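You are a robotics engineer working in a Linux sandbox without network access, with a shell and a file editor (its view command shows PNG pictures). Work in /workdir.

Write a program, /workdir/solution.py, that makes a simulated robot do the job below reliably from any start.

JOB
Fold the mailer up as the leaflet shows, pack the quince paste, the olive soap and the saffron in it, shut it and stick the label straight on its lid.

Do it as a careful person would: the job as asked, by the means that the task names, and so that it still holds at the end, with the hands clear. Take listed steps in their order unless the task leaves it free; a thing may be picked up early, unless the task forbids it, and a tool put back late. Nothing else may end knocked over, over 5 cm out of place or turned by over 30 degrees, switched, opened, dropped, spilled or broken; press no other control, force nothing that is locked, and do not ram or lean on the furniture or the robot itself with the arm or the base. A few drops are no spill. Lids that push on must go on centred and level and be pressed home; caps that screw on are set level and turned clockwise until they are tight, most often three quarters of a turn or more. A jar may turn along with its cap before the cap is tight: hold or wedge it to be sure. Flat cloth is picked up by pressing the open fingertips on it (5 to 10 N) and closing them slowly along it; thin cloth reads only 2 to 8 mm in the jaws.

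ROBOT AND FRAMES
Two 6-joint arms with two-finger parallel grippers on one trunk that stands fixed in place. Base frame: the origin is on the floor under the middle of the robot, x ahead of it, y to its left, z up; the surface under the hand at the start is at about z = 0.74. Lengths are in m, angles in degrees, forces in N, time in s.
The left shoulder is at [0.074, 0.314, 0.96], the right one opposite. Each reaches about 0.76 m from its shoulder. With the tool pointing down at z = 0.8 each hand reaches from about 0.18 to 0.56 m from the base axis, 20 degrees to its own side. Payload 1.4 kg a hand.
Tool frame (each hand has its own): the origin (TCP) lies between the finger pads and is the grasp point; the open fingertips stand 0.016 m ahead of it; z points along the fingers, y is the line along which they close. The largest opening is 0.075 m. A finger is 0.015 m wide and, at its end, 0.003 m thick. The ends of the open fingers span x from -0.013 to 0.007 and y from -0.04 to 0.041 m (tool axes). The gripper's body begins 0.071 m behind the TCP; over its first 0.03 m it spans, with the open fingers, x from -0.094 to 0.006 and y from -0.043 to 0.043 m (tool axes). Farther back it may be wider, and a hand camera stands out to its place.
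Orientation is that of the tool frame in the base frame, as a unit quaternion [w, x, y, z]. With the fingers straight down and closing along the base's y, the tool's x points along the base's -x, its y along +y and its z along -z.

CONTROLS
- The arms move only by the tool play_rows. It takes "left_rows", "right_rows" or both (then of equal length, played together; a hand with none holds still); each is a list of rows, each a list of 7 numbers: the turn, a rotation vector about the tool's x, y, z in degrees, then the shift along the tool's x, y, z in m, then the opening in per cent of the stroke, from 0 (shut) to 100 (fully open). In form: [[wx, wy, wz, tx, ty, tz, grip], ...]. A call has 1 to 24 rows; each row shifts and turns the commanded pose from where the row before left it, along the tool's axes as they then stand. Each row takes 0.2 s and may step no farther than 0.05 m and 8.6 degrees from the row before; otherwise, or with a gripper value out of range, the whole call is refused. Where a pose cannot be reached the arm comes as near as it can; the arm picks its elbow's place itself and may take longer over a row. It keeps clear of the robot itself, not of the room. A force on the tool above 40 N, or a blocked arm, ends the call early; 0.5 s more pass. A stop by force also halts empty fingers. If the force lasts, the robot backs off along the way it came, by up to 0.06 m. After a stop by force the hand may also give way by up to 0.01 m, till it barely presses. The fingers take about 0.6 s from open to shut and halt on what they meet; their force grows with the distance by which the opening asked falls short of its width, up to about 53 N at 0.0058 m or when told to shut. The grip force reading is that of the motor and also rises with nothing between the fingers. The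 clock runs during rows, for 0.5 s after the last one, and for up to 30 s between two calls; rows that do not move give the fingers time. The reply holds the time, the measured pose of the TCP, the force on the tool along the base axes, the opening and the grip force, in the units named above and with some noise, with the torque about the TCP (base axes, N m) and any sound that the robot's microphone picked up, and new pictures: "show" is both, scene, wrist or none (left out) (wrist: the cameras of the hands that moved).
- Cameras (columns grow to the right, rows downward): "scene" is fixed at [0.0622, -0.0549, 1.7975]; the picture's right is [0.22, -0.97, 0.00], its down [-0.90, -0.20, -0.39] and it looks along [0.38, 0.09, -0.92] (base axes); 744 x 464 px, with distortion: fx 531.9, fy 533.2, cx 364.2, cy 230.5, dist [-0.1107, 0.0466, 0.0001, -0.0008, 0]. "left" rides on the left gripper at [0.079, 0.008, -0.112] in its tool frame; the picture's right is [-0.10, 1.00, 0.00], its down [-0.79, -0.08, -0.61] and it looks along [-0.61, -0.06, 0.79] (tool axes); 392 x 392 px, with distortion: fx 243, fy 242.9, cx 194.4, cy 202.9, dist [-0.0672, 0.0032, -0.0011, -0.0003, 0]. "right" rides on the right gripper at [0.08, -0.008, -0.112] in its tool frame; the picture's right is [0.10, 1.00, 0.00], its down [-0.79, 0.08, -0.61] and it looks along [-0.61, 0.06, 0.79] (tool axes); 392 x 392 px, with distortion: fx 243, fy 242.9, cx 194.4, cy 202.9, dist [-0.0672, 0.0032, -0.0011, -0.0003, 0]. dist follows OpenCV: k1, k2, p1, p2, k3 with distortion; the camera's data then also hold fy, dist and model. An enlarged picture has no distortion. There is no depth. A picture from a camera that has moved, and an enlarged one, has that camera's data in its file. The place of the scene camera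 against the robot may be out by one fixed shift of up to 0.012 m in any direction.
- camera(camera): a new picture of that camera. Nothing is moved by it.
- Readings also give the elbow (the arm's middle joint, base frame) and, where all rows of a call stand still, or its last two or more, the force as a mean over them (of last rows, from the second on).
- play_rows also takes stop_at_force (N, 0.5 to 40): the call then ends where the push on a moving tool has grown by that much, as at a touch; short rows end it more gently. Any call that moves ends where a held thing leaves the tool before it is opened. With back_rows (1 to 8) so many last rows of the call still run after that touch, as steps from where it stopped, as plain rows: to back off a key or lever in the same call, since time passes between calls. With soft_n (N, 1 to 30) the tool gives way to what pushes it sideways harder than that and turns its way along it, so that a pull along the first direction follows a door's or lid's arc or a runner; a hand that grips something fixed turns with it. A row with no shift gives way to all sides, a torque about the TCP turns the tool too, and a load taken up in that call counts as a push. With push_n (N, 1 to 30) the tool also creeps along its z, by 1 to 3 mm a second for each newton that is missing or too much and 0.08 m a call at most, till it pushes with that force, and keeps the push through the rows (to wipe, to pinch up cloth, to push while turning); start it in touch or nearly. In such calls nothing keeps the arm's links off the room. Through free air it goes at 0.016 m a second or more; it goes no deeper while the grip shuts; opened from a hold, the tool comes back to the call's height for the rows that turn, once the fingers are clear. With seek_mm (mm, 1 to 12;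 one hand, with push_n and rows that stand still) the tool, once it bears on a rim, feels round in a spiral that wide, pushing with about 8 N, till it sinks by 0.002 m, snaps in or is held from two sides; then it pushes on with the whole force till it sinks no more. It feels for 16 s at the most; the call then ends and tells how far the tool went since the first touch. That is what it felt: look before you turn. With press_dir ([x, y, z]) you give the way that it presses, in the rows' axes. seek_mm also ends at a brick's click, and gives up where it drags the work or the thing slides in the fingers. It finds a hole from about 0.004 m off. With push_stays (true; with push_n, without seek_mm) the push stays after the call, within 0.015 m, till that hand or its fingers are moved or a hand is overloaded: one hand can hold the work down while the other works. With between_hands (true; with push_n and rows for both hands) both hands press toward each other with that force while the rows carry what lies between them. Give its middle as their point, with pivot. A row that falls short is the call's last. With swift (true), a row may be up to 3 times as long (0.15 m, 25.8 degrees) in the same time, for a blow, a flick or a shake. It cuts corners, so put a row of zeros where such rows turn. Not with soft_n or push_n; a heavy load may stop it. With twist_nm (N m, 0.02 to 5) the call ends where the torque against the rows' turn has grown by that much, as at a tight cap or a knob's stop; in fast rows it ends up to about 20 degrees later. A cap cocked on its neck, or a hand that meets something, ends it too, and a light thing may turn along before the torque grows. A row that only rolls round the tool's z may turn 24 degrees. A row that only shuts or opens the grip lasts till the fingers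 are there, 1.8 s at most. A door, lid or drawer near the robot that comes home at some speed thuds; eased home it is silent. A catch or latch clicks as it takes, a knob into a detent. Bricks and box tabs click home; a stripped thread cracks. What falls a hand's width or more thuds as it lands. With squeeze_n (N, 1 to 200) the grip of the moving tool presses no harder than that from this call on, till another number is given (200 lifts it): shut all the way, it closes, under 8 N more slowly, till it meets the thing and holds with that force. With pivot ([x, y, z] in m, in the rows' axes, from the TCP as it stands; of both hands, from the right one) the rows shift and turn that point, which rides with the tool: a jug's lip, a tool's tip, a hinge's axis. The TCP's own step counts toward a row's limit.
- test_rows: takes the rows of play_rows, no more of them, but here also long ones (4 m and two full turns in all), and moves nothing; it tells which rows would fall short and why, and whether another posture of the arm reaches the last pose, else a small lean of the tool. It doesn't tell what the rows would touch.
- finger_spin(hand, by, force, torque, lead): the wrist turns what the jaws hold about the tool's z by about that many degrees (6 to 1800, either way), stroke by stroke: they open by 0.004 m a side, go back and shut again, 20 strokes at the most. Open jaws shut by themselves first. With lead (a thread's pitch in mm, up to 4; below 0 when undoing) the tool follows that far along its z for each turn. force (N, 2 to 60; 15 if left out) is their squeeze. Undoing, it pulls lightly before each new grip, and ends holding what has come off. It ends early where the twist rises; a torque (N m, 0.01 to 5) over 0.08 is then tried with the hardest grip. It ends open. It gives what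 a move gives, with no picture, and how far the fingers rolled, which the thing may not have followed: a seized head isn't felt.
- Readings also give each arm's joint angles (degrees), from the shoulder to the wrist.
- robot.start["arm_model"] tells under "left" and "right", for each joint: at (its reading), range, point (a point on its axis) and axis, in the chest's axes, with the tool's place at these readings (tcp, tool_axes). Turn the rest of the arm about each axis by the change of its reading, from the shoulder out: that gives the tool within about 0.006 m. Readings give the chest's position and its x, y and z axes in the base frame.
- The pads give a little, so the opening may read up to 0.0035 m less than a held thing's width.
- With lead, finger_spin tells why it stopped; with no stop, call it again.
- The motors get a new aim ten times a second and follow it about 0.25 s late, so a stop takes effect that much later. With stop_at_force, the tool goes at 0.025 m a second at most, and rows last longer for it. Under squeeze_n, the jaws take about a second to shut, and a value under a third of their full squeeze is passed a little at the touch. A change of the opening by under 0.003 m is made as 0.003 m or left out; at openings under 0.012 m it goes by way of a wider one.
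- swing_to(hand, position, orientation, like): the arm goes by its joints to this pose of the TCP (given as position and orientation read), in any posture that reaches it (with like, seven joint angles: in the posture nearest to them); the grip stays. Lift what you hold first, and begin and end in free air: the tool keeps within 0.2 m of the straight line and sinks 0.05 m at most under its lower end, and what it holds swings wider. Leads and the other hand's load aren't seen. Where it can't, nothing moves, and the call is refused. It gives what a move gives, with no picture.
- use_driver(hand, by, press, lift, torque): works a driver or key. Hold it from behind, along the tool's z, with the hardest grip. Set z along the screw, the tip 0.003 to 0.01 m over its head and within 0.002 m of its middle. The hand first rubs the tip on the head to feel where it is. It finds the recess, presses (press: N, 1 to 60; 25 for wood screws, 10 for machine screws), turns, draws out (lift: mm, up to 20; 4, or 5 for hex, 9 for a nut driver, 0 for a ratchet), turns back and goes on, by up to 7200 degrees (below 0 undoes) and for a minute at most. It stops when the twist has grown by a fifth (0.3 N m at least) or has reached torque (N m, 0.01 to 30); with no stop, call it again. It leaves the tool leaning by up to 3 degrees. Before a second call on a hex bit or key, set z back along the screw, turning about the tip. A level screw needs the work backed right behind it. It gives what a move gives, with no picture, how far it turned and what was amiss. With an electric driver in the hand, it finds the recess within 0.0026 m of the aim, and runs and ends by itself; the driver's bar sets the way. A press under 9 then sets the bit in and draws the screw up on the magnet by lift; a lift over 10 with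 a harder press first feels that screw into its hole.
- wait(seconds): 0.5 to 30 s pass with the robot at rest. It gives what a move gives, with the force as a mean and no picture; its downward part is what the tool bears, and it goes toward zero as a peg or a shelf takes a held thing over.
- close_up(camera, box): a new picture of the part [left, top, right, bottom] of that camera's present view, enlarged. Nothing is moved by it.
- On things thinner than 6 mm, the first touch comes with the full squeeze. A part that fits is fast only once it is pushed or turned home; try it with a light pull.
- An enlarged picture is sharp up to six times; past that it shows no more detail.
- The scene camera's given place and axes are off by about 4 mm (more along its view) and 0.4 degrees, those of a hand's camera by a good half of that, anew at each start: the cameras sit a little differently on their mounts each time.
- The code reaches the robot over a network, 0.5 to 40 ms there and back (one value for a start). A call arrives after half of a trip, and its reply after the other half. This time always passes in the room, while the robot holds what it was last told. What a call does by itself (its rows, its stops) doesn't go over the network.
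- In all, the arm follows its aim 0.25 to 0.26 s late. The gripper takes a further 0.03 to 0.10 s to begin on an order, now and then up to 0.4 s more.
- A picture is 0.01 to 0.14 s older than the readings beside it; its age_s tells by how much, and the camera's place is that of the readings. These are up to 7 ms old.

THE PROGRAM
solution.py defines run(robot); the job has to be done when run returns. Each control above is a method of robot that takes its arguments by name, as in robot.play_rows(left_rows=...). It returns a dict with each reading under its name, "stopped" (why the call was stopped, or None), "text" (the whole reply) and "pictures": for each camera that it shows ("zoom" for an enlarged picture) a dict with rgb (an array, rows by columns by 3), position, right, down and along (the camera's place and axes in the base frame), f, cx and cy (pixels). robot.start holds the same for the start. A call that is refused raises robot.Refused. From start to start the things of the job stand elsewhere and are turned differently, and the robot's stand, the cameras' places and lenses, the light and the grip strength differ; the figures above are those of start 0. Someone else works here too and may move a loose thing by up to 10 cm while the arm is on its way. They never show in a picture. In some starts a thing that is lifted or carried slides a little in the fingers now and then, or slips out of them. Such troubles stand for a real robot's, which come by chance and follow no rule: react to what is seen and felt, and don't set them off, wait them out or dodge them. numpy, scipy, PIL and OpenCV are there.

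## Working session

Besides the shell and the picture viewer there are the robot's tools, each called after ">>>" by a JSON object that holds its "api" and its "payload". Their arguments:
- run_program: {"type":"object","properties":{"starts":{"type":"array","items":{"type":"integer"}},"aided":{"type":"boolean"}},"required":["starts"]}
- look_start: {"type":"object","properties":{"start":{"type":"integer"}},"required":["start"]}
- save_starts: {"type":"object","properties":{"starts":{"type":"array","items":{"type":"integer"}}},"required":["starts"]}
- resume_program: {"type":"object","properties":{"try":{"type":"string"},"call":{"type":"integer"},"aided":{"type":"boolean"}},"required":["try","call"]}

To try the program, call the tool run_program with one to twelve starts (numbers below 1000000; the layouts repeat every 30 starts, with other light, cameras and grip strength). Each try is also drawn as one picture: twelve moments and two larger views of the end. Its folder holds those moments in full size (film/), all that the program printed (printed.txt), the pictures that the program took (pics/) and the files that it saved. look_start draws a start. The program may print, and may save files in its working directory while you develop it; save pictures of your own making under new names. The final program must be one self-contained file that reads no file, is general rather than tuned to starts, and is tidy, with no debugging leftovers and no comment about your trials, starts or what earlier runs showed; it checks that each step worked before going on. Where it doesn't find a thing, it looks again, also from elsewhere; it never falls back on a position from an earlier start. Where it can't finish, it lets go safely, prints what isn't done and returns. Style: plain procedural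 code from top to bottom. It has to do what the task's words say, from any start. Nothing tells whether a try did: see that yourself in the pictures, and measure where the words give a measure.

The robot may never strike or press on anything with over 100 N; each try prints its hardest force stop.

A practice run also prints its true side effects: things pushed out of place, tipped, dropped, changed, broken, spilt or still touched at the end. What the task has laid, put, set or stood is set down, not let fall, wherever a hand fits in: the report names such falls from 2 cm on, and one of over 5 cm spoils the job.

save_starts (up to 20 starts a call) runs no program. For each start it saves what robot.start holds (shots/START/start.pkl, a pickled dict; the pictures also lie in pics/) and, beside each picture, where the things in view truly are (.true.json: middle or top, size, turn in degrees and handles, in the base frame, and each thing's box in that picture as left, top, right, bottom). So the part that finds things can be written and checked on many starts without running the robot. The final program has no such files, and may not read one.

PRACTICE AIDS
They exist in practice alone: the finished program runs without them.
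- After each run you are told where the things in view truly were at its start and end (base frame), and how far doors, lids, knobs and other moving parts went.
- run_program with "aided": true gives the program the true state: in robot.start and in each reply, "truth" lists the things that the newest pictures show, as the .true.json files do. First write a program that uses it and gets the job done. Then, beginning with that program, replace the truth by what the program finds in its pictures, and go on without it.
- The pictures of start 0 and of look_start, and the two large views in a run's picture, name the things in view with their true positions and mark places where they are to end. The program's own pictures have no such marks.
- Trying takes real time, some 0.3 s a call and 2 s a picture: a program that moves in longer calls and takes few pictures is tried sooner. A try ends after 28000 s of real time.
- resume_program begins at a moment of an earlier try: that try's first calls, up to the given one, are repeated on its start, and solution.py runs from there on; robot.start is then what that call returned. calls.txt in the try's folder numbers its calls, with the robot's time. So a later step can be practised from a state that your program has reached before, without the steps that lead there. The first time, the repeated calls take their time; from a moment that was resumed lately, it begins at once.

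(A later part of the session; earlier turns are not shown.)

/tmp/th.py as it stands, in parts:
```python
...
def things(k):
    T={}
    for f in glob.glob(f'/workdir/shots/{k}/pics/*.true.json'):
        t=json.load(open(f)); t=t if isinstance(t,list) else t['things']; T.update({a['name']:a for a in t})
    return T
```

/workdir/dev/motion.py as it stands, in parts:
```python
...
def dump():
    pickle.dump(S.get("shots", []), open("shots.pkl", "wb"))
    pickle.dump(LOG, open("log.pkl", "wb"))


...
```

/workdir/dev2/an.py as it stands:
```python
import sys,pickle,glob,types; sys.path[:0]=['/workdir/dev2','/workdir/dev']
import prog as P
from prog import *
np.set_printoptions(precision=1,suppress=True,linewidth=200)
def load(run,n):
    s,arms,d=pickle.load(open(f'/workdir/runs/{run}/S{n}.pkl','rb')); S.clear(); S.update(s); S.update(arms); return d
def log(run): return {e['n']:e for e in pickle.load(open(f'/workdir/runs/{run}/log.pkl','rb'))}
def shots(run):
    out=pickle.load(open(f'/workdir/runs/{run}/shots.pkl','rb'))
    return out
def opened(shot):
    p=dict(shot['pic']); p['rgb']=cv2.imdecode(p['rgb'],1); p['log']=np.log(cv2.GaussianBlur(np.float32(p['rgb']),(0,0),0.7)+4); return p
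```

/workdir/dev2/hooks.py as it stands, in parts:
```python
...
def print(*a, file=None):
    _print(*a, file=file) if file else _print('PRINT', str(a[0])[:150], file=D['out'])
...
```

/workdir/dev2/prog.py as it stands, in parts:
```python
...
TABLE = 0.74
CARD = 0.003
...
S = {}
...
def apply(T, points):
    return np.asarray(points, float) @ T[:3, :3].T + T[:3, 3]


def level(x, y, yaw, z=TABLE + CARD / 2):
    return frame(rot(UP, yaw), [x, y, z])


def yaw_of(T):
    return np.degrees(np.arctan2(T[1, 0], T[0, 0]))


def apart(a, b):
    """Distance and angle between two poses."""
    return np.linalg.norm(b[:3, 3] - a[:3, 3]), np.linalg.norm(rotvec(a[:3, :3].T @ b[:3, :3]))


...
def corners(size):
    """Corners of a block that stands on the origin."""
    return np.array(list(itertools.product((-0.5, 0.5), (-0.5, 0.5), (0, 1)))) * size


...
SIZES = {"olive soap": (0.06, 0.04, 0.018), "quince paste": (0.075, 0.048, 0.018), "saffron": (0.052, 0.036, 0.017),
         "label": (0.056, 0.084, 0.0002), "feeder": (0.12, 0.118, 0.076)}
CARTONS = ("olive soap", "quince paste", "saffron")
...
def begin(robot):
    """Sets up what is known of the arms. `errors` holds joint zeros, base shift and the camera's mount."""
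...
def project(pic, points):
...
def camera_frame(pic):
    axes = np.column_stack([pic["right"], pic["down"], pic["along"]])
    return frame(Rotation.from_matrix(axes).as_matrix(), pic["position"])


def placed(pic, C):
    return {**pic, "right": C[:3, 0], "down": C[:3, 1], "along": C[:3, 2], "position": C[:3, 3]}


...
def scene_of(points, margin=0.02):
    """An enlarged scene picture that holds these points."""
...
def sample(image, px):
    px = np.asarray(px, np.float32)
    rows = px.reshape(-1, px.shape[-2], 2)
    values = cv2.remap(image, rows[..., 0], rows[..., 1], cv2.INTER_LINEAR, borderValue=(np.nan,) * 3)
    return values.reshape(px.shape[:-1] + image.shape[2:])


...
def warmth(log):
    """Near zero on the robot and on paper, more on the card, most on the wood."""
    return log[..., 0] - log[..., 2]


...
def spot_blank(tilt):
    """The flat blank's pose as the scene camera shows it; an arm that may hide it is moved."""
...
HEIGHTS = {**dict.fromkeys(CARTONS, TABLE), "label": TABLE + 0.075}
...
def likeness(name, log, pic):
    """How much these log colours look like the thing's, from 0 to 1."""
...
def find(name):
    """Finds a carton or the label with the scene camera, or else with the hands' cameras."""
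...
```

```bash
cd /workdir; F='s/ (LFE|LBE|RFE|RBE|LO|RO|LT|RT|LI|RI|fr)[-0-9]+//g'; grep -vE "PRINT|\?\?" runs/098_start53/log.txt | sed -n '/== 2/,$p' | cut -c1-170 | head -24; grep "??" runs/098_start53/log.txt | cut -c1-220 | head -4; /tmp/g 098_start53 307 330 "$F" 200; echo; sed -n '/== 10/,$p' runs/098_start55/log.txt | sed -E "$F" | cut -c1-170 | head -48
```

```text
== 2 lay_out @106 90s real 116s cpu 5s
.drag((410,100,29.5)) @109-119 109s M(448,92,51.5) t0 mine[11.3,-17.8,26.0] 
.drag((410,100,3.5)) @121-131 127s M(440,92,35.5) t0 mine[6.6,-4.9,16.0] 
.drag((410,100,0.0)) @133-143 144s M(438,97,25.5) t0 mine[-0.8,-5.3,9.6] 
.drag((410,100,0.0)) @145-155 160s M(435,99,19.5) t0 mine[1.6,-3.2,5.7] 
.drag((410,100,0.0)) @157-167 177s M(431,102,14.5) t0 mine[3.5,-3.7,4.9] 
.drag((410,100,0.0)) @169-179 194s M(417,101,10.5) t0 mine[13.7,-1.6,4.5] 
.drag((410,100,0.0)) @181-191 211s M(417,101,10.5) t0 mine[0.1,-0.4,0.4] 
.drag((410,100,0.0)) @193-203 227s M(416,100,8.5) t0 mine[1.2,0.3,1.7] 
.drag((410,100,0.0)) @205-215 244s M(413,99,8.5) t0 mine[3.2,0.8,0.5] 
.drag((410,100,0.0)) @217-227 261s M(413,99,7.5) t0 mine[0.5,0.3,1.0] 
.sight(left) @229-245 279s 6 views miss[1.2 1.5 0.8 1.8 1.1 1.6] err[ 0.4 -1.2  1.4 -0.3 -0.8 -2.3] [9. 7. 2.]
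.sight(right) @245-261 300s 6 views miss[0.7 1.4 1.  1.3 1.1 1. ] err[-1.2 -1.3  0.9  3.1 -0.9 -1.7] [12. 13. -3.]
== 3 lift_flaps @261 300s real 376s cpu 16s
.break_crease(front,-0.045,0.0643) @261-279 321s M(413,96,8.5) t0 mine[0.6,3.3,-0.6] fr24
.see @284 lrs [0.6,3.3,-0.6]->[-0.3,0.8,-0.4] m0.00 *fr22/24
.break_crease(tuck,0.0,0.0589) @284-302 347s M(413,97,7.5) t0 mine[-0.4,-0.2,0.6] fr24 tu26
.see @307 lrs [-0.4,-0.2,0.6]->[0.2,0.6,0.5] m0.00 *tu25/26
== 4 fold_back_wall @307 350s real 445s cpu 24s
.raise_back() @307-324 TROUBLE left hand would fall short: row 6, 7 (row 6: the arm would meet the other arm; short by 0.013 m and 3.0 degrees; no clear posture reaches t
FAIL left hand would fall short: row 6, 7 (row 6: the arm would meet the other arm; short by 0.013 m and 3.0 degrees; no clear posture reaches the last pose from here; it
.withdraw() @325-341 387s M(413,98,8.5) t0 mine[0.0,-0.4,-0.5] ba27 fr23 tu21
.see @348 lrs [0.0,-0.4,-0.5]->[-1.6,-1.2,-0.4] m0.01 *ba25/27 *li2/-0 *fr22/23 *tu23/21
  !! 360 raise_back:1464   left hand out of reach, approached as far as the arm can: row 24 (row 24: the arm would meet the other arm; short by 0.004 m and 1.0 degrees)
  ?? 320 ['raise_back:1464', 'go:462', 'drive:2192'] left hand would fall short: row 7 (row 7: the arm would meet the other arm; short by 0.003 m and 1.0 degrees; no clear posture reaches the last pose from here; it does
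  ?? 321 ['raise_back:1464', 'go:462', 'drive:2192'] left hand would fall short: row 7 (row 7: the arm would meet the other arm; short by 0.012 m and 3.0 degrees; no clear posture reaches the last pose from here; it does
  ?? 322 ['raise_back:1464', 'go:462', 'drive:2192'] left hand would fall short: row 6..(row 6: the arm would meet the other arm; short by 0.003 m and 1.0 degrees; no clear posture reaches the last pose from here; it doe
  ?? 323 ['raise_back:1464', 'go:462', 'drive:2192'] left hand would fall short: row 6..(row 6: the arm would meet the other arm; short by 0.008 m and 2.0 degrees; no clear posture reaches the last pose from here; it doe
309 press:1362 |r p[-16,9,62] e[-2,2,-2] F[-7,-5,0] g0/18 |M(413,97,7.5) t0 tu26
311 press:1363 |r p[-17,29,5] e[-3,2,2] F[2,0,16] g0/18 |M(413,97,7.5) t0 tu26
313 pinch_tuck:1450 |l p[-19,304,55] e[-4,-6,0] F[-1,-1,3] g26 |M(413,97,7.5) t0 tu26
315 pinch_tuck:1451 |l p[-17,248,19] e[-2,-4,3] F[0,2,-2] g18 |M(413,97,7.5) t0 tu26
317 pinch_tuck:1452 |l p[-16,248,19] e[-1,-5,3] F[1,2,0] g2/57 |M(413,97,7.5) t0 tu28
319 raise_back:1464 |l p[-16,91,195] e[-1,0,-3] F[-5,4,-8] g2/57 |r p[-16,26,5] e[-2,-1,2] F[1,2,11] g0/17 |M(413,99,8.5) t0 ba75 li6 tu4
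326 settle:259 |M(413,99,8.5) t0 ba74 li6 tu5
328 withdraw:2011 |l p[-17,94,192] e[-1,3,-3] F[-2,2,-1] g16 |M(413,99,8.5) t0 ba69 li6 tu20
330 withdraw:2011 |l p[-45,98,249] e[1,3,2] F[1,1,-5] g16 |M(413,99,8.5) t0 ba27 tu20

== 10 fold_wings @820 822s real 1596s cpu 72s
..see @827 lrs [1.0,-1.1,0.3]->[0.6,-1.7,0.0] m0.02 
..pinch(right) @827-833 838s M(390,91,-94.1) t0 mine[-0.7,2.3,1.0] ba90 li-13 tu14
..carry((410,70,-78.0)) @833-835 842s M(402,67,-78.1) t0 mine[4.4,3.0,0.1] ba90 li-13 tu14
.hand_over(right,(410,70,-78.0)) @820-835 842s M(402,67,-78.1) t0 mine[4.4,3.0,0.1] ba90 li-13 tu14
.see @838 ls [4.4,3.0,0.1]->[0.2,-1.2,-0.3] m0.01 
.push_wing(left) @838-875 881s M(402,67,-78.1) t0 mine[0.2,-1.2,-0.3] ba90 LW100 li-12 tu8
.see @878 ls [-0.9,-0.5,-0.3]->[-0.1,-1.5,-0.1] m0.01 *LW101/100
..see @891 lrs [-1.9,-0.1,-0.1]->[-1.3,-1.7,-0.1] m0.03 
..pinch(left) @891-897 906s M(399,65,-78.1) t0 mine[-0.8,0.2,-0.1] ba90 LW100 li-12 tu14
..carry((410,100,-98.0)) @897-899 909s M(407,101,-98.1) t0 mine[0.1,-0.3,0.1] ba90 LW100 li-12 tu14
.hand_over(left,(410,100,-98.0)) @878-899 909s M(407,101,-98.1) t0 mine[0.1,-0.3,0.1] ba90 LW100 li-12 tu14
.see @902 rs [0.1,-0.3,0.1]->[1.0,-1.4,0.0] m0.01 
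.push_wing(right) @902-939 949s M(408,102,-98.1) t0 mine[2.1,-2.2,0.0] ba91 LW100 li-10 RW19 tu3
.see @942 rs [4.0,-1.3,-0.2]->[1.6,-1.5,0.2] m0.02 tu14/3 *RW20/19
.push_wing(right) @942-979 989s M(409,102,-98.1) t0 mine[1.7,-2.5,0.2] ba91 LW100 li-10 RW19 tu4
.see @982 rs [-1.0,-1.5,0.4]->[0.6,-1.9,0.2] m0.01 tu13/4 *RW20/19
FAIL the right wing doesn't stay folded ['fold_wings:1812', 'fold:1425'] @982
PRINT Trouble: the right wing doesn't stay folded.
.withdraw() @983-999 1010s M(409,103,-98.1) t0 mine[1.6,-1.7,0.2] ba91 LW100 li-10 RW19 tu13
.see @1006 lrs [1.6,-1.7,0.2]->[1.2,-2.2,0.3] m0.01 *li-9/-10 *tu12/13 *LW101/100 *RW20/19
..see @1013 lrs [1.2,-2.2,0.3]->[1.5,-2.3,0.5] m0.01 
..pinch(left) @1013-1019 1035s M(406,103,-97.1) t0 mine[1.1,0.7,-0.5] ba91 LW100 li-10 RW19 tu13
..carry((410,100,-98.0)) @1019-1021 1038s M(405,103,-98.1) t0 mine[2.1,-0.1,-0.1] ba91 LW100 li-10 RW19 tu13
.hand_over(left,(410,100,-98.0)) @1006-1021 1038s M(405,103,-98.1) t0 mine[2.1,-0.1,-0.1] ba91 LW100 li-10 RW19 tu13
.see @1024 rs [2.1,-0.1,-0.1]->[0.7,-1.6,0.0] m0.01 
.push_wing(right) @1024-1061 1077s M(405,103,-98.1) t0 mine[0.7,-1.6,0.0] ba91 LW100 li-11 RW100 tu7
.see @1064 rs [1.6,-1.2,-0.1]->[1.0,-1.2,-0.6] m0.01 *RW101/100
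== 11 shut_lid @1064 1079s real 2318s cpu 111s
.carry((410,100,-90.0)) @1064-1066 1085s M(407,103,-89.1) t0 mine[0.2,-1.9,-0.7] ba91 LW100 li-11 RW100 tu7
.see @1069 rs [0.2,-1.9,-0.7]->[-0.0,-1.0,-0.5] m0.01 
.bend_tuck() @1069-1077 1102s M(407,103,-89.1) t0 mine[-0.0,-1.0,-0.5] ba91 LW100 li-13 RW100 tu103
.take_over_tuck() @1083-1095 1120s M(408,102,-89.1) t0 mine[-1.0,-1.9,-0.5] ba90 LW100 li-8 RW100 tu106
.lower_lid() @1095-1109 1141s M(410,101,-89.1) t0 mine[-2.1,-3.9,-0.5] ba91 LW100 li80 RW100 tu98
.see @1114 lrs [-2.1,-3.9,-0.5]->[-0.8,-1.3,0.3] m0.03 *li83/80 tu92/98
FAIL the lid doesn't stay shut ['shut_lid:1888'] @1114
PRINT Trouble: the lid doesn't stay shut.
.withdraw() @1115-1129 1162s M(410,101,-89.1) t0 mine[-0.8,-1.3,0.3] ba91 LW100 li80 RW100 tu98
.see @1136 lrs [-0.8,-1.3,0.3]->[-1.0,-2.3,0.1] m0.03 *li84/80 *tu90/98 *LW113/100 *RW99/100
..see @1143 lrs [-1.0,-2.3,0.1]->[-0.8,-2.0,-0.0] m0.03 tu90/98 LW114/100
..pinch(left) @1143-1149 1187s M(419,101,-89.1) t0 mine[-1.0,-11.0,-0.0] ba91 LW100 li92 RW100 tu88
..carry((410,100,-90.0)) @1149-1151 1190s M(417,103,-90.1) t0 mine[15.0,-0.7,-0.7] ba91 LW100 li92 RW100 tu88
.hand_over(left,(410,100,-90.0)) @1136-1151 1190s M(417,103,-90.1) t0 mine[15.0,-0.7,-0.7] ba91 LW100 li92 RW100 tu88
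.see @1154 rs [15.0,-0.7,-0.7]->[-0.1,-2.1,-0.3] m0.02 LW114/100
.bend_tuck() @1154-1154 TROUBLE the right hand can't reach M(417,103,-90.1) t0 mine[-0.1,-2.1,-0.3] ba91 LW100 li92 RW100 tu88
FAIL the right hand can't reach ['shut_lid:1882', 'bend_tuck:1825', 'fly:470', 'by_joints:375'] @1154
PRINT Trouble: the right hand can't reach.
.withdraw() @1155-1171 1211s M(418,103,-90.1) t0 mine[-0.1,-3.1,-0.3] ba91 LW100 li92 RW100 tu88
```

```bash
cd /workdir; F='s/ (LFE|LBE|RFE|RBE|LO|RO|LT|RT|LI|RI|fr)[-0-9]+//g'; grep -E "saffron" runs/098_start56/log.txt | sed -E "$F" | cut -c1-170 | head -30;  grep "??" runs/098_start56/log.txt | cut -c1-260 | sed -n '1,3p;$p'; grep -c "??" runs/098_start56/log.txt
```

```text
.find(saffron) @48-50 48s (584,-223,70.1) off[-1.1,0.2,179.7]
.find(saffron) @97-99 90s (584,-223,70.1) off[-1.1,0.2,179.7]
.find(saffron) @134-136 118s (584,-223,70.1) off[-1.1,0.2,179.7]
..find(saffron) @815-817 800s (584,-223,70.1) off[-1.1,0.2,179.7]
..pick(saffron,right,270,45,0) @820-830 812s True (581,-226,-108.6) in box[310.2,200.9,-16.0] z0.858 t1
..find(saffron) @842-850 827s (365,633,-4.2) off[-820.0,210.8,70.4] STANDS
..shove(saffron) @850-861 842s True (379,-213,-74.6) in box[307.2,-1.3,18.0] z0.748 t0
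..find(saffron) @861-869 847s (363,631,-3.9) off[-818.7,208.3,70.7] STANDS
..shove(saffron) @869-880 862s True (379,-213,-74.6) in box[307.2,-1.3,18.0] z0.748 t0
..find(saffron) @880-888 866s (364,632,-0.2) off[-819.2,208.9,74.4] STANDS
..shove(saffron) @888-899 882s True (379,-213,-74.6) in box[307.2,-1.3,18.0] z0.748 t0
..find(saffron) @899-907 886s (365,633,-1.1) off[-819.5,210.3,73.5] STANDS
..shove(saffron) @907-918 902s True (379,-213,-74.6) in box[307.2,-1.3,18.0] z0.748 t0
..find(saffron) @918-926 906s (363,632,-4.6) off[-819.6,208.8,70.1] STANDS
..shove(saffron) @926-937 921s True (379,-213,-74.6) in box[307.2,-1.3,18.0] z0.748 t0
..find(saffron) @937-939 921s (445,640,-5.5) off[-805.0,289.8,69.1]
..shove(saffron) @939-939 921s False (379,-213,-74.6) in box[307.2,-1.3,18.0] z0.748 t0
.pack(saffron,(0.052, 0.045)) @815-939 TROUBLE no hand gets at the saffron M(395,93,-92.6) t0 mine[2.5,-3.0,0.3] ba90 li-12 tu15
FAIL no hand gets at the saffron ['pack_cartons:1753', 'pack:1286'] @939
PRINT Trouble: no hand gets at the saffron.
..find(saffron) @984-986 997s (445,640,-5.5) off[-805.0,289.8,69.1]
..shove(saffron) @986-986 997s False (379,-213,-74.6) in box[313.2,-8.5,17.0] z0.748 t0
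.pack(saffron,(0.052, 0.045)) @984-986 TROUBLE no hand gets at the saffron M(397,99,-91.6) t0 mine[2.3,1.6,-0.2] ba90 li-12 tu15
FAIL no hand gets at the saffron ['pack_cartons:1753', 'pack:1286'] @986
PRINT Trouble: no hand gets at the saffron.
..find(saffron) @1031-1039 1077s (364,632,-3.9) off[-818.9,209.6,70.7] STANDS
..shove(saffron) @1039-1050 1092s True (379,-213,-74.6) in box[311.2,-6.6,17.0] z0.748 t0
..find(saffron) @1050-1052 1092s (445,640,-6.1) off[-805.5,290.1,68.5]
..shove(saffron) @1052-1052 1092s False (379,-213,-74.6) in box[311.2,-6.6,17.0] z0.748 t0
.pack(saffron,(0.052, 0.045)) @1031-1052 TROUBLE no hand gets at the saffron M(395,97,-91.6) t0 mine[-1.3,1.5,-0.1] ba90 li-13 tu15
0
```

```bash
cd /workdir; cat > /tmp/v.py <<'E'
import sys; sys.path[:0]=['/workdir/dev2']
from an import *
SH=shots('098_start56')
ims=[]
for s in SH:
    if 842<=s['n']<=850 or 937<=s['n']<=939:
        p=opened(s); im=np.ascontiguousarray(p['rgb'][...,::-1])
        for c,col in (((.379,-.213,.75),(0,255,0)),((.365,.633,.75),(255,0,0)),((.445,.64,.75),(255,0,255))):
            u,v=project(p,c); cv2.circle(im,(int(np.clip(u,-99,2000)),int(np.clip(v,-99,2000))),14,col,1)
        print(s['n'],s['fn'][-3:],p['camera']); ims.append(cv2.resize(im,(int(im.shape[1]*330/im.shape[0]),330)))
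W=1500; rows=[[]]
for im in ims:
    if sum(i.shape[1] for i in rows[-1])+im.shape[1]>W: rows.append([])
    rows[-1].append(im)
cv2.imwrite('/tmp/z.png',np.vstack([np.pad(np.hstack(r),((0,0),(0,W-sum(i.shape[1] for i in r)),(0,0))) for r in rows]))
E
python3 /tmp/v.py
```

```text
843 ['pack', 'find', 'scene_of'] scene
844 ['pack', 'find', 'scene_of'] scene
848 ['pack', 'find', 'look_with'] left
938 ['pack', 'find', 'scene_of'] scene
939 ['pack', 'find', 'scene_of'] scene
```

View /tmp/z.png

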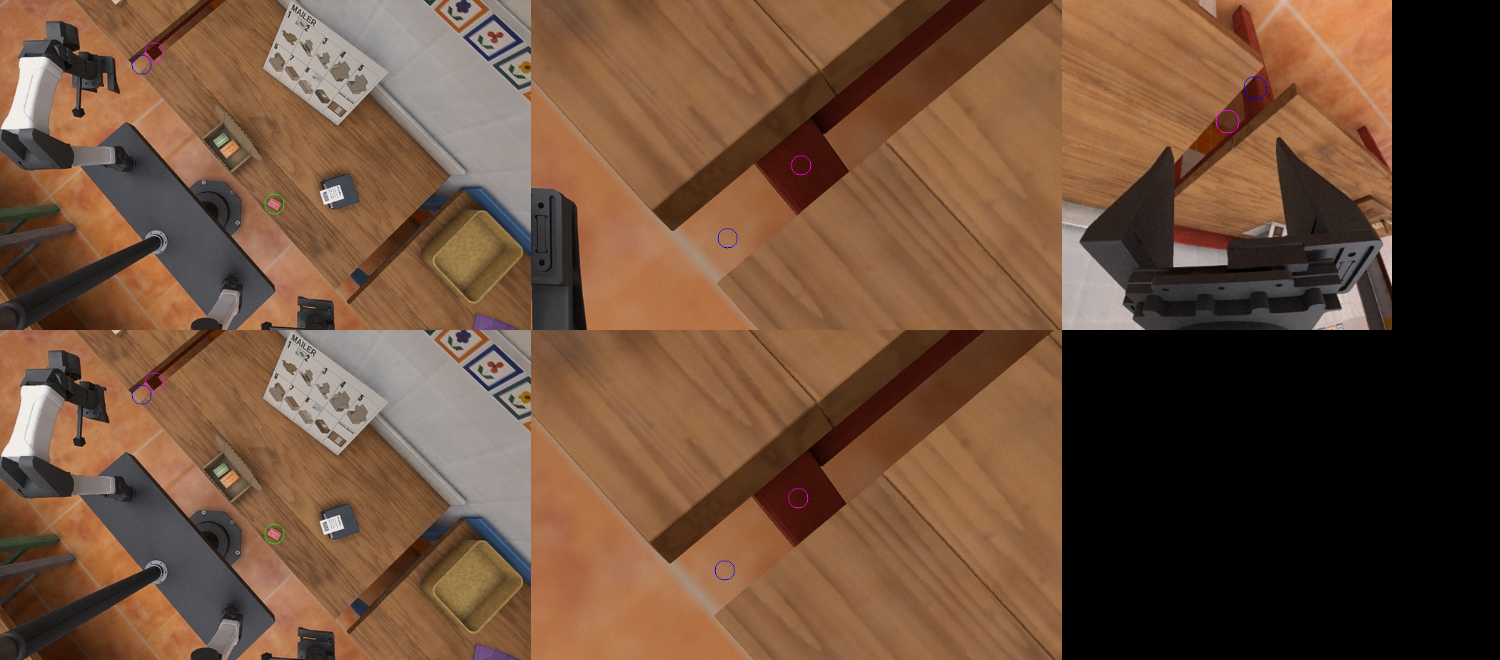

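>>> {"api": "save_starts", "payload": {"starts": [60,61,62,63,64,65,66,67,68,69,70,71,72,73,74,75,76,77,78,79]}}

```text
shots/60: start.pkl, pics/000_scene.true.json, pics/000_right.true.json, pics/000_left.true.json
shots/61: start.pkl, pics/000_scene.true.json, pics/000_right.true.json, pics/000_left.true.json
shots/62: start.pkl, pics/000_scene.true.json, pics/000_right.true.json, pics/000_left.true.json
shots/63: start.pkl, pics/000_scene.true.json, pics/000_right.true.json, pics/000_left.true.json
shots/64: start.pkl, pics/000_scene.true.json, pics/000_right.true.json, pics/000_left.true.json
shots/65: start.pkl, pics/000_scene.true.json, pics/000_right.true.json, pics/000_left.true.json
shots/66: start.pkl, pics/000_scene.true.json, pics/000_right.true.json, pics/000_left.true.json
shots/67: start.pkl, pics/000_scene.true.json, pics/000_right.true.json, pics/000_left.true.json
shots/68: start.pkl, pics/000_scene.true.json, pics/000_right.true.json, pics/000_left.true.json
shots/69: start.pkl, pics/000_scene.true.json, pics/000_right.true.json, pics/000_left.true.json
shots/70: start.pkl, pics/000_scene.true.json, pics/000_right.true.json, pics/000_left.true.json
shots/71: start.pkl, pics/000_scene.true.json, pics/000_right.true.json, pics/000_left.true.json
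shots/72: start.pkl, pics/000_scene.true.json, pics/000_right.true.json, pics/000_left.true.json
shots/73: start.pkl, pics/000_scene.true.json, pics/000_right.true.json, pics/000_left.true.json
shots/74: start.pkl, pics/000_scene.true.json, pics/000_right.true.json, pics/000_left.true.json
shots/75: start.pkl, pics/000_scene.true.json, pics/000_right.true.json, pics/000_left.true.json
shots/76: start.pkl, pics/000_scene.true.json, pics/000_right.true.json, pics/000_left.true.json
shots/77: start.pkl, pics/000_scene.true.json, pics/000_right.true.json, pics/000_left.true.json
shots/78: start.pkl, pics/000_scene.true.json, pics/000_right.true.json, pics/000_left.true.json
shots/79: start.pkl, pics/000_scene.true.json, pics/000_right.true.json, pics/000_left.true.json
```

>>> {"api": "save_starts", "payload": {"starts": [80,81,82,83,84,85,86,87,88,89,95,96,97,105,107,108,109,116,118,119]}}

```text
shots/80: start.pkl, pics/000_scene.true.json, pics/000_right.true.json, pics/000_left.true.json
shots/81: start.pkl, pics/000_scene.true.json, pics/000_right.true.json, pics/000_left.true.json
shots/82: start.pkl, pics/000_scene.true.json, pics/000_right.true.json, pics/000_left.true.json
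shots/83: start.pkl, pics/000_scene.true.json, pics/000_right.true.json, pics/000_left.true.json
shots/84: start.pkl, pics/000_scene.true.json, pics/000_right.true.json, pics/000_left.true.json
shots/85: start.pkl, pics/000_scene.true.json, pics/000_right.true.json, pics/000_left.true.json
shots/86: start.pkl, pics/000_scene.true.json, pics/000_right.true.json, pics/000_left.true.json
shots/87: start.pkl, pics/000_scene.true.json, pics/000_right.true.json, pics/000_left.true.json
shots/88: start.pkl, pics/000_scene.true.json, pics/000_right.true.json, pics/000_left.true.json
shots/89: start.pkl, pics/000_scene.true.json, pics/000_right.true.json, pics/000_left.true.json
shots/95: start.pkl, pics/000_scene.true.json, pics/000_right.true.json, pics/000_left.true.json
shots/96: start.pkl, pics/000_scene.true.json, pics/000_right.true.json, pics/000_left.true.json
shots/97: start.pkl, pics/000_scene.true.json, pics/000_right.true.json, pics/000_left.true.json
shots/105: start.pkl, pics/000_scene.true.json, pics/000_right.true.json, pics/000_left.true.json
shots/107: start.pkl, pics/000_scene.true.json, pics/000_right.true.json, pics/000_left.true.json
shots/108: start.pkl, pics/000_scene.true.json, pics/000_right.true.json, pics/000_left.true.json
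shots/109: start.pkl, pics/000_scene.true.json, pics/000_right.true.json, pics/000_left.true.json
shots/116: start.pkl, pics/000_scene.true.json, pics/000_right.true.json, pics/000_left.true.json
shots/118: start.pkl, pics/000_scene.true.json, pics/000_right.true.json, pics/000_left.true.json
shots/119: start.pkl, pics/000_scene.true.json, pics/000_right.true.json, pics/000_left.true.json
```

```bash
cd /workdir; cat dev/th.py; cat dev2/tv.py | head -40; ls shots | tr '\n' ' '; df -h /workdir | tail -1
```

```text
import json,glob
def things(k):
    T={}
    for f in glob.glob(f'/workdir/shots/{k}/pics/*.true.json'):
        t=json.load(open(f)); t=t if isinstance(t,list) else t['things']; T.update({a['name']:a for a in t})
    return T
import sys,pickle,types,time; sys.path[:0]=['/workdir/dev2','/workdir/dev']
import prog as P
from prog import *
from th import things
def off(A,B,sym=360):
    if A is None: return 'NONE'
    E=np.linalg.inv(B)@A; return f"[{E[0,3]*1000:.0f},{E[1,3]*1000:.0f},{(yaw_of(E)+sym/2)%sym-sym/2:.0f}]"
for k in eval(sys.argv[1]):
    st=pickle.load(open(f'/workdir/shots/{k}/start.pkl','rb')); begin(types.SimpleNamespace(start=st)); T=things(k); t0=time.time()
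    def snapshot(camera,box=None):
        p=st['pictures']['scene']; f=744/(box[2]-box[0]); 
        q={k:v for k,v in p.items() if k not in('dist','fy')}; q.update(f=p['f']*f,cx=(p['cx']-box[0])*f,cy=(p['cy']-box[1])*f)
        u,v=np.meshgrid(np.arange(744),np.arange(464)); d=p['along']+((u-q['cx'])/q['f'])[...,None]*np.array(p['right'])+((v-q['cy'])/q['f'])[...,None]*np.array(p['down'])
        px=np.float32(project(p,p['position']+d)); q['rgb']=cv2.remap(p['rgb'],px[...,0],px[...,1],cv2.INTER_CUBIC)
        q['log']=np.log(cv2.GaussianBlur(np.float32(q['rgb']),(0,0),0.7)+4)
        return placed(q,S['scene']['correction']@camera_frame(q))
    P.snapshot=snapshot; P.fly=lambda *a,**k:None
    def true(n): t=T[n]; return level(*t['centre'][:2],t['yaw'],TABLE+CARD/2 if n=='mailer' else HEIGHTS[n])
    G=np.eye(4)
    try:
        seen=spot_blank(0.01); S['M']=level(*seen[:2,3],yaw_of(seen)); S['scene']['correction']=S['M']@np.linalg.inv(seen); G=S['M']@np.linalg.inv(true('mailer')); s=off(S['M'],true('mailer'))
    except Trouble as e: s='NONE'
    print(k,s,*[f"{n[:3]}{off(look_from_above(n,(0.47,0.08),0.56),G@true(n),360 if n=='label' else 180)}" for n in ('label',*CARTONS) if n in T],len(find_leaflet()),f'{time.time()-t0:.0f}s',flush=True)
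0 1 10 105 107 108 109 11 116 118 119 12 13 14 15 16 17 18 19 2 20 21 22 23 24 25 26 27 28 29 3 4 5 6 60 61 62 63 64 65 66 67 68 69 7 70 71 72 73 74 75 76 77 78 79 8 80 81 82 83 84 85 86 87 88 89 9 95 96 97 /dev/vda        252G   19G   63G  23% /
```

```bash
cd /workdir; cat > dev2/tv.py <<'E'
"""find() on the saved start pictures, with a made-up zoom"""
import sys,pickle,types,time,os; sys.path[:0]=['/workdir/dev2','/workdir/dev']
import prog as P
from prog import *
from th import things
ALL=sorted(int(d) for d in os.listdir('/workdir/shots'))
def off(A,B,sym=360):
    if A is None: return 'NONE'
    E=np.linalg.inv(B)@A; return f"[{E[0,3]*1000:.0f},{E[1,3]*1000:.0f},{(yaw_of(E)+sym/2)%sym-sym/2:.0f}]"
W={}
def snapshot(camera,box=None):
    p=W['pic']; f=744/(box[2]-box[0])
    q={k:v for k,v in p.items() if k not in('dist','fy')}; q.update(f=p['f']*f,cx=(p['cx']-box[0])*f,cy=(p['cy']-box[1])*f,camera='scene')
    u,v=np.meshgrid(np.arange(744),np.arange(464)); d=p['along']+((u-q['cx'])/q['f'])[...,None]*np.array(p['right'])+((v-q['cy'])/q['f'])[...,None]*np.array(p['down'])
    px=np.float32(project(p,p['position']+d)); q['rgb']=cv2.remap(p['rgb'],px[...,0],px[...,1],cv2.INTER_CUBIC)
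    q['log']=np.log(cv2.GaussianBlur(np.float32(q['rgb']),(0,0),0.7)+4)
    return placed(q,S['scene']['correction']@camera_frame(q))
P.snapshot=snapshot; P.fly=lambda *a,**k:None; P.look_with=lambda *a:None
def setup(k):
    st=pickle.load(open(f'/workdir/shots/{k}/start.pkl','rb')); begin(types.SimpleNamespace(start=st)); T=things(k); W['pic']=st['pictures']['scene']
    true={n:level(*t['centre'][:2],t['yaw'],TABLE+CARD/2 if n=='mailer' else HEIGHTS[n]) for n,t in T.items() if n in('mailer','label',*CARTONS)}
    f=f'/tmp/corr{k}.pkl'
    if not os.path.exists(f) or os.environ.get('BLANK'):
        try:
            seen=spot_blank(0.01); M=level(*seen[:2,3],yaw_of(seen)); pickle.dump((M,M@np.linalg.inv(seen),S['card']['scene']),open(f,'wb'))
        except Trouble: pickle.dump((true['mailer'],np.eye(4),None),open(f,'wb'))
    S['M'],S['scene']['correction'],S['card']['scene']=pickle.load(open(f,'rb'))
    G=S['M']@np.linalg.inv(true['mailer']); W['blank']=off(S['M'],true['mailer']) if S['card']['scene'] else 'NONE'
    import json; t=json.load(open(f'/workdir/shots/{k}/pics/000_scene.true.json')); W['shown']=[a['name'] for a in (t if isinstance(t,list) else t['things'])]
    return {n:G@v for n,v in true.items()}
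if __name__=='__main__':
    for k in eval(sys.argv[1]):
        true=setup(k); out=[]
        if W['blank']=='NONE' or apart(S['M'],true['mailer'])[0]>0.02: out.append('blank '+W['blank'])
        for n in ('label',*CARTONS):
            try: T=find(n)
            except Trouble: T=None
            if n not in true:
                if T is not None: out.append(f'{n} unlisted {T[:2,3].round(2)}')
            elif T is None: out.append(f"{n} NONE"+' (hidden)'*(n not in W['shown']))
            elif np.linalg.norm((T-true[n])[:2,3])>0.005 or S['things'][n][1]!=SIZES[n]: out.append(f"{n} {off(T,true[n],180)}"+' STANDS'*(S['things'][n][1]!=SIZES[n])+' (hidden)'*(n not in W['shown']))
        if out: print(k,*out,flush=True)
E
(python3 dev2/tv.py "ALL[::2]" > /tmp/a1 2>&1 & python3 dev2/tv.py "ALL[1::2]" > /tmp/a2 2>&1; wait); sort -n /tmp/a1 /tmp/a2
cat > /tmp/v.py <<'E'
import sys; sys.path[:0]=['/workdir/dev2']
from tv import *
import an
rows={n:[] for n in CARTONS}
def add(tag,n,pic,T):
    g=np.stack(np.meshgrid(np.linspace(-.045,.045,60),np.linspace(-.033,.033,44)),-1); g=np.concatenate([g,np.full(g.shape[:2]+(1,),SIZES[n][2])],-1)
    px=project(pic,apply(T,g)); im=np.nan_to_num(sample(np.float32(pic['rgb']),px)); log=sample(pic['log'],px)
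    inner=(np.abs(g[...,0])<SIZES[n][0]*.4)&(np.abs(g[...,1])<SIZES[n][1]*.38)
    wood=pic["log"][::4,::4][warmth(pic["log"][::4,::4])>0.55]; wood=np.median(wood,axis=0)
    m=np.nanmedian(log[inner],axis=0); like=likeness(n,log,pic)
    rows[n].append((np.nanmean(like[inner]),tag,im,m[0]-m[1],m[1]-m[2],m[0]-wood[0],wood[0]-wood[1],wood[1]-wood[2],np.nanstd(log[inner][:,1])))
for k in ALL:
    true=setup(k)
    for n in CARTONS:
        if n in W['shown']: add(k,n,scene_of(apply(true[n],corners(SIZES[n])),0.04),true[n])
for d in sorted(glob.glob('runs/09[678]_*')) if (glob:=__import__('glob')) else ():
    try: SH=an.shots(d[5:])
    except Exception: continue
    for s in SH:
        if s['fn'][-2:]==['find','scene_of'] and s['pic']['f']<900 and 'pack' in s['fn']:
            pic=an.opened(s)
            for n in CARTONS:
                if n in s['truth'] and n in s['fresh'] and s['truth'][n]['centre'][2]<0.751:
                    t=s['truth'][n]; add(d[-2:]+'r',n,pic,s['gauge']@level(*t['centre'][:2],t['yaw'],TABLE))
pickle.dump(rows,open('/tmp/rows.pkl','wb'))
out=[]
for n in CARTONS:
    R=sorted([r for r in rows[n] if np.isfinite(r[0])],key=lambda r:r[0]); A=np.array([r[3:] for r in R]); print(n,len(R),'pct 0,5,50,95,100 of red,yellow,light,woodred,woodyellow,std\n',np.percentile(A,[0,5,50,95,100],axis=0).T.round(2))
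    for r in R[:6]: print('  ',r[1],round(r[0],2),np.round(r[3:],2))
    out.append(np.hstack([cv2.putText(cv2.resize(np.uint8(r[2][...,::-1]),None,fx=2,fy=2),str(r[1]),(2,12),0,.45,(255,255,255)) for r in R[:10]+R[-2:]]))
cv2.imwrite('/tmp/z.png',np.vstack(out))
E
python3 /tmp/v.py
```

```text
1 olive soap NONE quince paste NONE
2 olive soap NONE quince paste NONE saffron [11,-4,65] STANDS
4 quince paste [-5,-5,4]
5 olive soap NONE quince paste NONE
6 quince paste NONE saffron NONE
7 olive soap NONE quince paste NONE saffron NONE
8 olive soap NONE quince paste NONE
9 olive soap NONE saffron NONE
11 olive soap NONE saffron [-2,2,-87] STANDS
12 quince paste NONE
13 olive soap NONE quince paste NONE
14 quince paste [28,9,-51] STANDS
16 quince paste [6,2,-0]
17 quince paste NONE
18 quince paste NONE saffron NONE
19 quince paste [3,4,-1]
22 blank NONE label [5,11,0] olive soap [-9,-1,-0] quince paste NONE saffron [-6,11,-1]
23 blank NONE label [10,1,-1] olive soap [3,5,0] quince paste [-1,8,-1] saffron NONE
24 olive soap NONE quince paste NONE saffron NONE
25 olive soap NONE quince paste NONE
26 quince paste [15,-9,0] STANDS
27 olive soap NONE
28 olive soap [-6,2,-1] quince paste NONE
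29 blank NONE olive soap NONE quince paste NONE saffron NONE
61 olive soap NONE quince paste NONE
62 olive soap NONE quince paste NONE saffron [17,-2,59] STANDS
64 label NONE olive soap [-5,5,-1] quince paste [-6,-2,-0] saffron NONE
65 olive soap NONE quince paste NONE
66 olive soap NONE quince paste [-32,-8,-86] STANDS saffron [-11,-2,83] STANDS
67 olive soap [1,6,1] saffron [10,-1,0] STANDS
68 olive soap NONE quince paste NONE saffron NONE
69 olive soap NONE quince paste NONE
71 olive soap [-9,-2,29] STANDS
72 quince paste NONE
73 olive soap NONE quince paste NONE saffron NONE
74 olive soap [9,-11,-2] STANDS quince paste NONE saffron [780,-325,69] STANDS
75 label [241,-229,71] quince paste [-2,17,4] STANDS
76 label NONE quince paste NONE
77 quince paste NONE
78 label NONE saffron NONE
79 quince paste NONE
80 quince paste NONE
81 saffron NONE
82 quince paste NONE
83 blank NONE label [-576,-304,55] olive soap [2,-7,-1] quince paste [3,-4,-1] saffron [1,-7,-0]
84 olive soap NONE
85 olive soap NONE quince paste NONE
86 quince paste NONE
88 saffron [-3,-0,1] STANDS
89 blank NONE olive soap NONE quince paste NONE saffron NONE
95 olive soap [-16,2,85] STANDS quince paste NONE
96 saffron NONE
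97 olive soap NONE quince paste [-29,-9,-43] STANDS saffron NONE
105 label NONE
107 olive soap [-3,-4,-9] STANDS
108 olive soap NONE quince paste [-4,-2,-11] STANDS saffron [-6,-8,-35]
109 quince paste NONE
116 quince paste [47,500,40]
119 saffron NONE
olive soap 101 pct 0,5,50,95,100 of red,yellow,light,woodred,woodyellow,std
 [[-0.3 -0.2 -0.1  0.   0.1]
 [-0.1  0.   0.5  0.6  0.7]
 [-1.3 -1.1 -0.1  0.3  0.5]
 [ 0.2  0.3  0.3  0.4  0.5]
 [ 0.3  0.4  0.5  0.5  0.6]
 [ 0.   0.1  0.1  0.4  0.7]]
   7 0.0 [0.1 0.  0.3 0.4 0.5 0.1]
   9 0.0 [-0.  -0.  -1.2  0.3  0.4  0.1]
   13 0.0 [ 0.   0.  -1.1  0.3  0.5  0.3]
   24 0.0 [ 0.1  0.1 -1.2  0.4  0.5  0.1]
   61 0.0 [-0.  -0.  -0.8  0.3  0.4  0.3]
   62 0.0 [0.  0.  0.5 0.3 0.4 0. ]
quince paste 131 pct 0,5,50,95,100 of red,yellow,light,woodred,woodyellow,std
 [[-0.   0.   0.4  0.5  0.6]
 [-0.   0.   1.   1.4  1.4]
 [-1.2 -0.9  0.3  0.4  0.5]
 [ 0.2  0.3  0.3  0.4  0.5]
 [ 0.3  0.4  0.5  0.5  0.5]
 [ 0.1  0.1  0.1  0.5  0.8]]
   8 0.0 [ 0.   0.  -0.7  0.3  0.5  0.2]
   18 0.0 [-0.   0.  -0.9  0.3  0.4  0.3]
   29 0.0 [ 0.1  0.  -0.9  0.4  0.5  0.2]
   65 0.0 [ 0.1  0.1 -0.9  0.4  0.5  0.7]
   72 0.0 [ 0.1  0.1 -1.2  0.3  0.4  0.2]
   73 0.0 [ 0.   0.1 -1.1  0.3  0.5  0.1]
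saffron 174 pct 0,5,50,95,100 of red,yellow,light,woodred,woodyellow,std
 [[-0.   0.   0.9  1.1  1.3]
 [-0.1  0.   0.2  0.4  0.5]
 [-1.   0.1  0.2  0.3  0.7]
 [ 0.3  0.3  0.4  0.4  0.5]
 [ 0.3  0.4  0.5  0.5  0.5]
 [ 0.   0.1  0.2  0.4  0.7]]
   6 0.0 [-0.  -0.  -0.6  0.3  0.4  0.2]
   7 0.0 [-0.   0.   0.3  0.4  0.4  0. ]
   9 0.0 [-0.  -0.1  0.6  0.3  0.4  0. ]
   74 0.0 [-0.  -0.   0.5  0.3  0.3  0. ]
   89 0.0 [-0.  -0.1 -0.9  0.3  0.3  0.5]
   96 0.0 [-0.  -0.   0.4  0.3  0.4  0. ]
```

View /tmp/z.png

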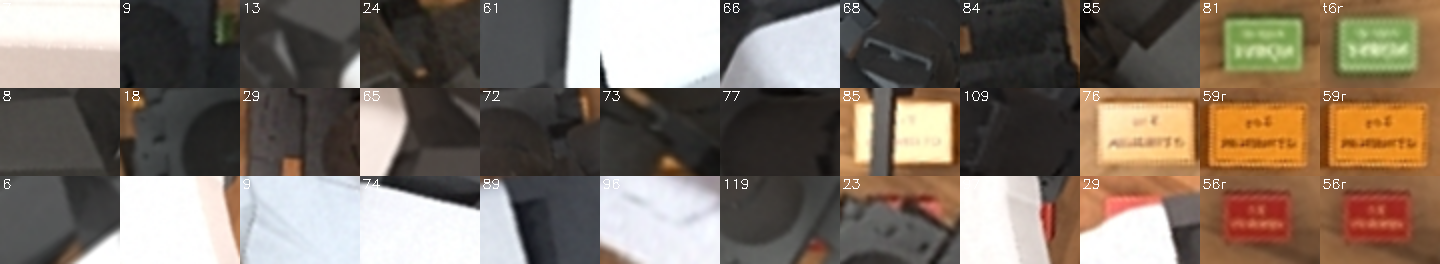

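```bash
cd /workdir; cat > /tmp/v.py <<'E'
import pickle,numpy as np,cv2
np.set_printoptions(precision=2,suppress=True,linewidth=200)
rows=pickle.load(open('/tmp/rows.pkl','rb')); out=[]
for n,R in rows.items():
    def hidden(im):
        l=np.log(im+4); return (np.abs(l[...,0]-l[...,2])<0.13).mean()>0.06
    R=sorted([r for r in R if np.isfinite(r[0]) and not hidden(r[2])],key=lambda r:r[0]); A=np.array([r[3:] for r in R]); print(n,len(R),'pct 0,5,50,95,100 of red,yellow,light,std\n',np.percentile(A,[0,5,50,95,100],axis=0).T[[0,1,2,5]])
    seen=set(); R=[r for r in R if not (r[1] in seen or seen.add(r[1]))]
    for r in R[:5]: print('  ',r[1],round(r[0],2),np.array(r[3:]))
    out.append(np.hstack([cv2.putText(cv2.resize(np.uint8(r[2][...,::-1]),None,fx=2,fy=2),str(r[1]),(2,12),0,.45,(255,255,255)) for r in R[:12]]))
cv2.imwrite('/tmp/z.png',np.vstack(out))
E
python3 /tmp/v.py
```

```text
olive soap 70 pct 0,5,50,95,100 of red,yellow,light,std
 [[-0.29 -0.22 -0.14 -0.07 -0.06]
 [ 0.32  0.35  0.5   0.58  0.7 ]
 [-0.39 -0.24 -0.14 -0.    0.05]
 [ 0.06  0.07  0.1   0.16  0.57]]
   65 0.38 [-0.06  0.34 -0.04  0.36  0.38  0.4 ]
   29 0.54 [-0.11  0.49 -0.13  0.4   0.41  0.5 ]
   27 0.55 [-0.14  0.7  -0.39  0.41  0.57  0.57]
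   50r 0.71 [-0.1   0.32  0.02  0.37  0.46  0.06]
   19r 0.74 [-0.12  0.32  0.01  0.35  0.46  0.08]
quince paste 97 pct 0,5,50,95,100 of red,yellow,light,std
 [[ 0.17  0.28  0.44  0.53  0.56]
 [ 0.33  0.49  1.08  1.37  1.45]
 [-0.13  0.24  0.33  0.41  0.44]
 [ 0.06  0.07  0.1   0.18  0.77]]
   76 0.0 [0.17 0.33 0.26 0.27 0.36 0.11]
   52r 0.0 [0.26 0.46 0.33 0.31 0.45 0.06]
   24 0.01 [0.29 0.47 0.25 0.29 0.44 0.35]
   25 0.03 [0.32 0.44 0.44 0.34 0.41 0.08]
   22 0.23 [0.36 0.57 0.36 0.31 0.39 0.1 ]
saffron 147 pct 0,5,50,95,100 of red,yellow,light,std
 [[0.48 0.49 0.95 1.17 1.27]
 [0.02 0.03 0.28 0.42 0.49]
 [0.08 0.1  0.18 0.33 0.39]
 [0.07 0.08 0.2  0.32 0.37]]
   56r 0.12 [0.49 0.02 0.31 0.36 0.42 0.08]
   24 0.45 [0.57 0.14 0.33 0.37 0.45 0.14]
   73 0.52 [0.59 0.1  0.34 0.35 0.44 0.12]
   19r 0.57 [0.58 0.13 0.24 0.35 0.46 0.12]
   21 0.66 [0.64 0.02 0.31 0.33 0.31 0.15]
```

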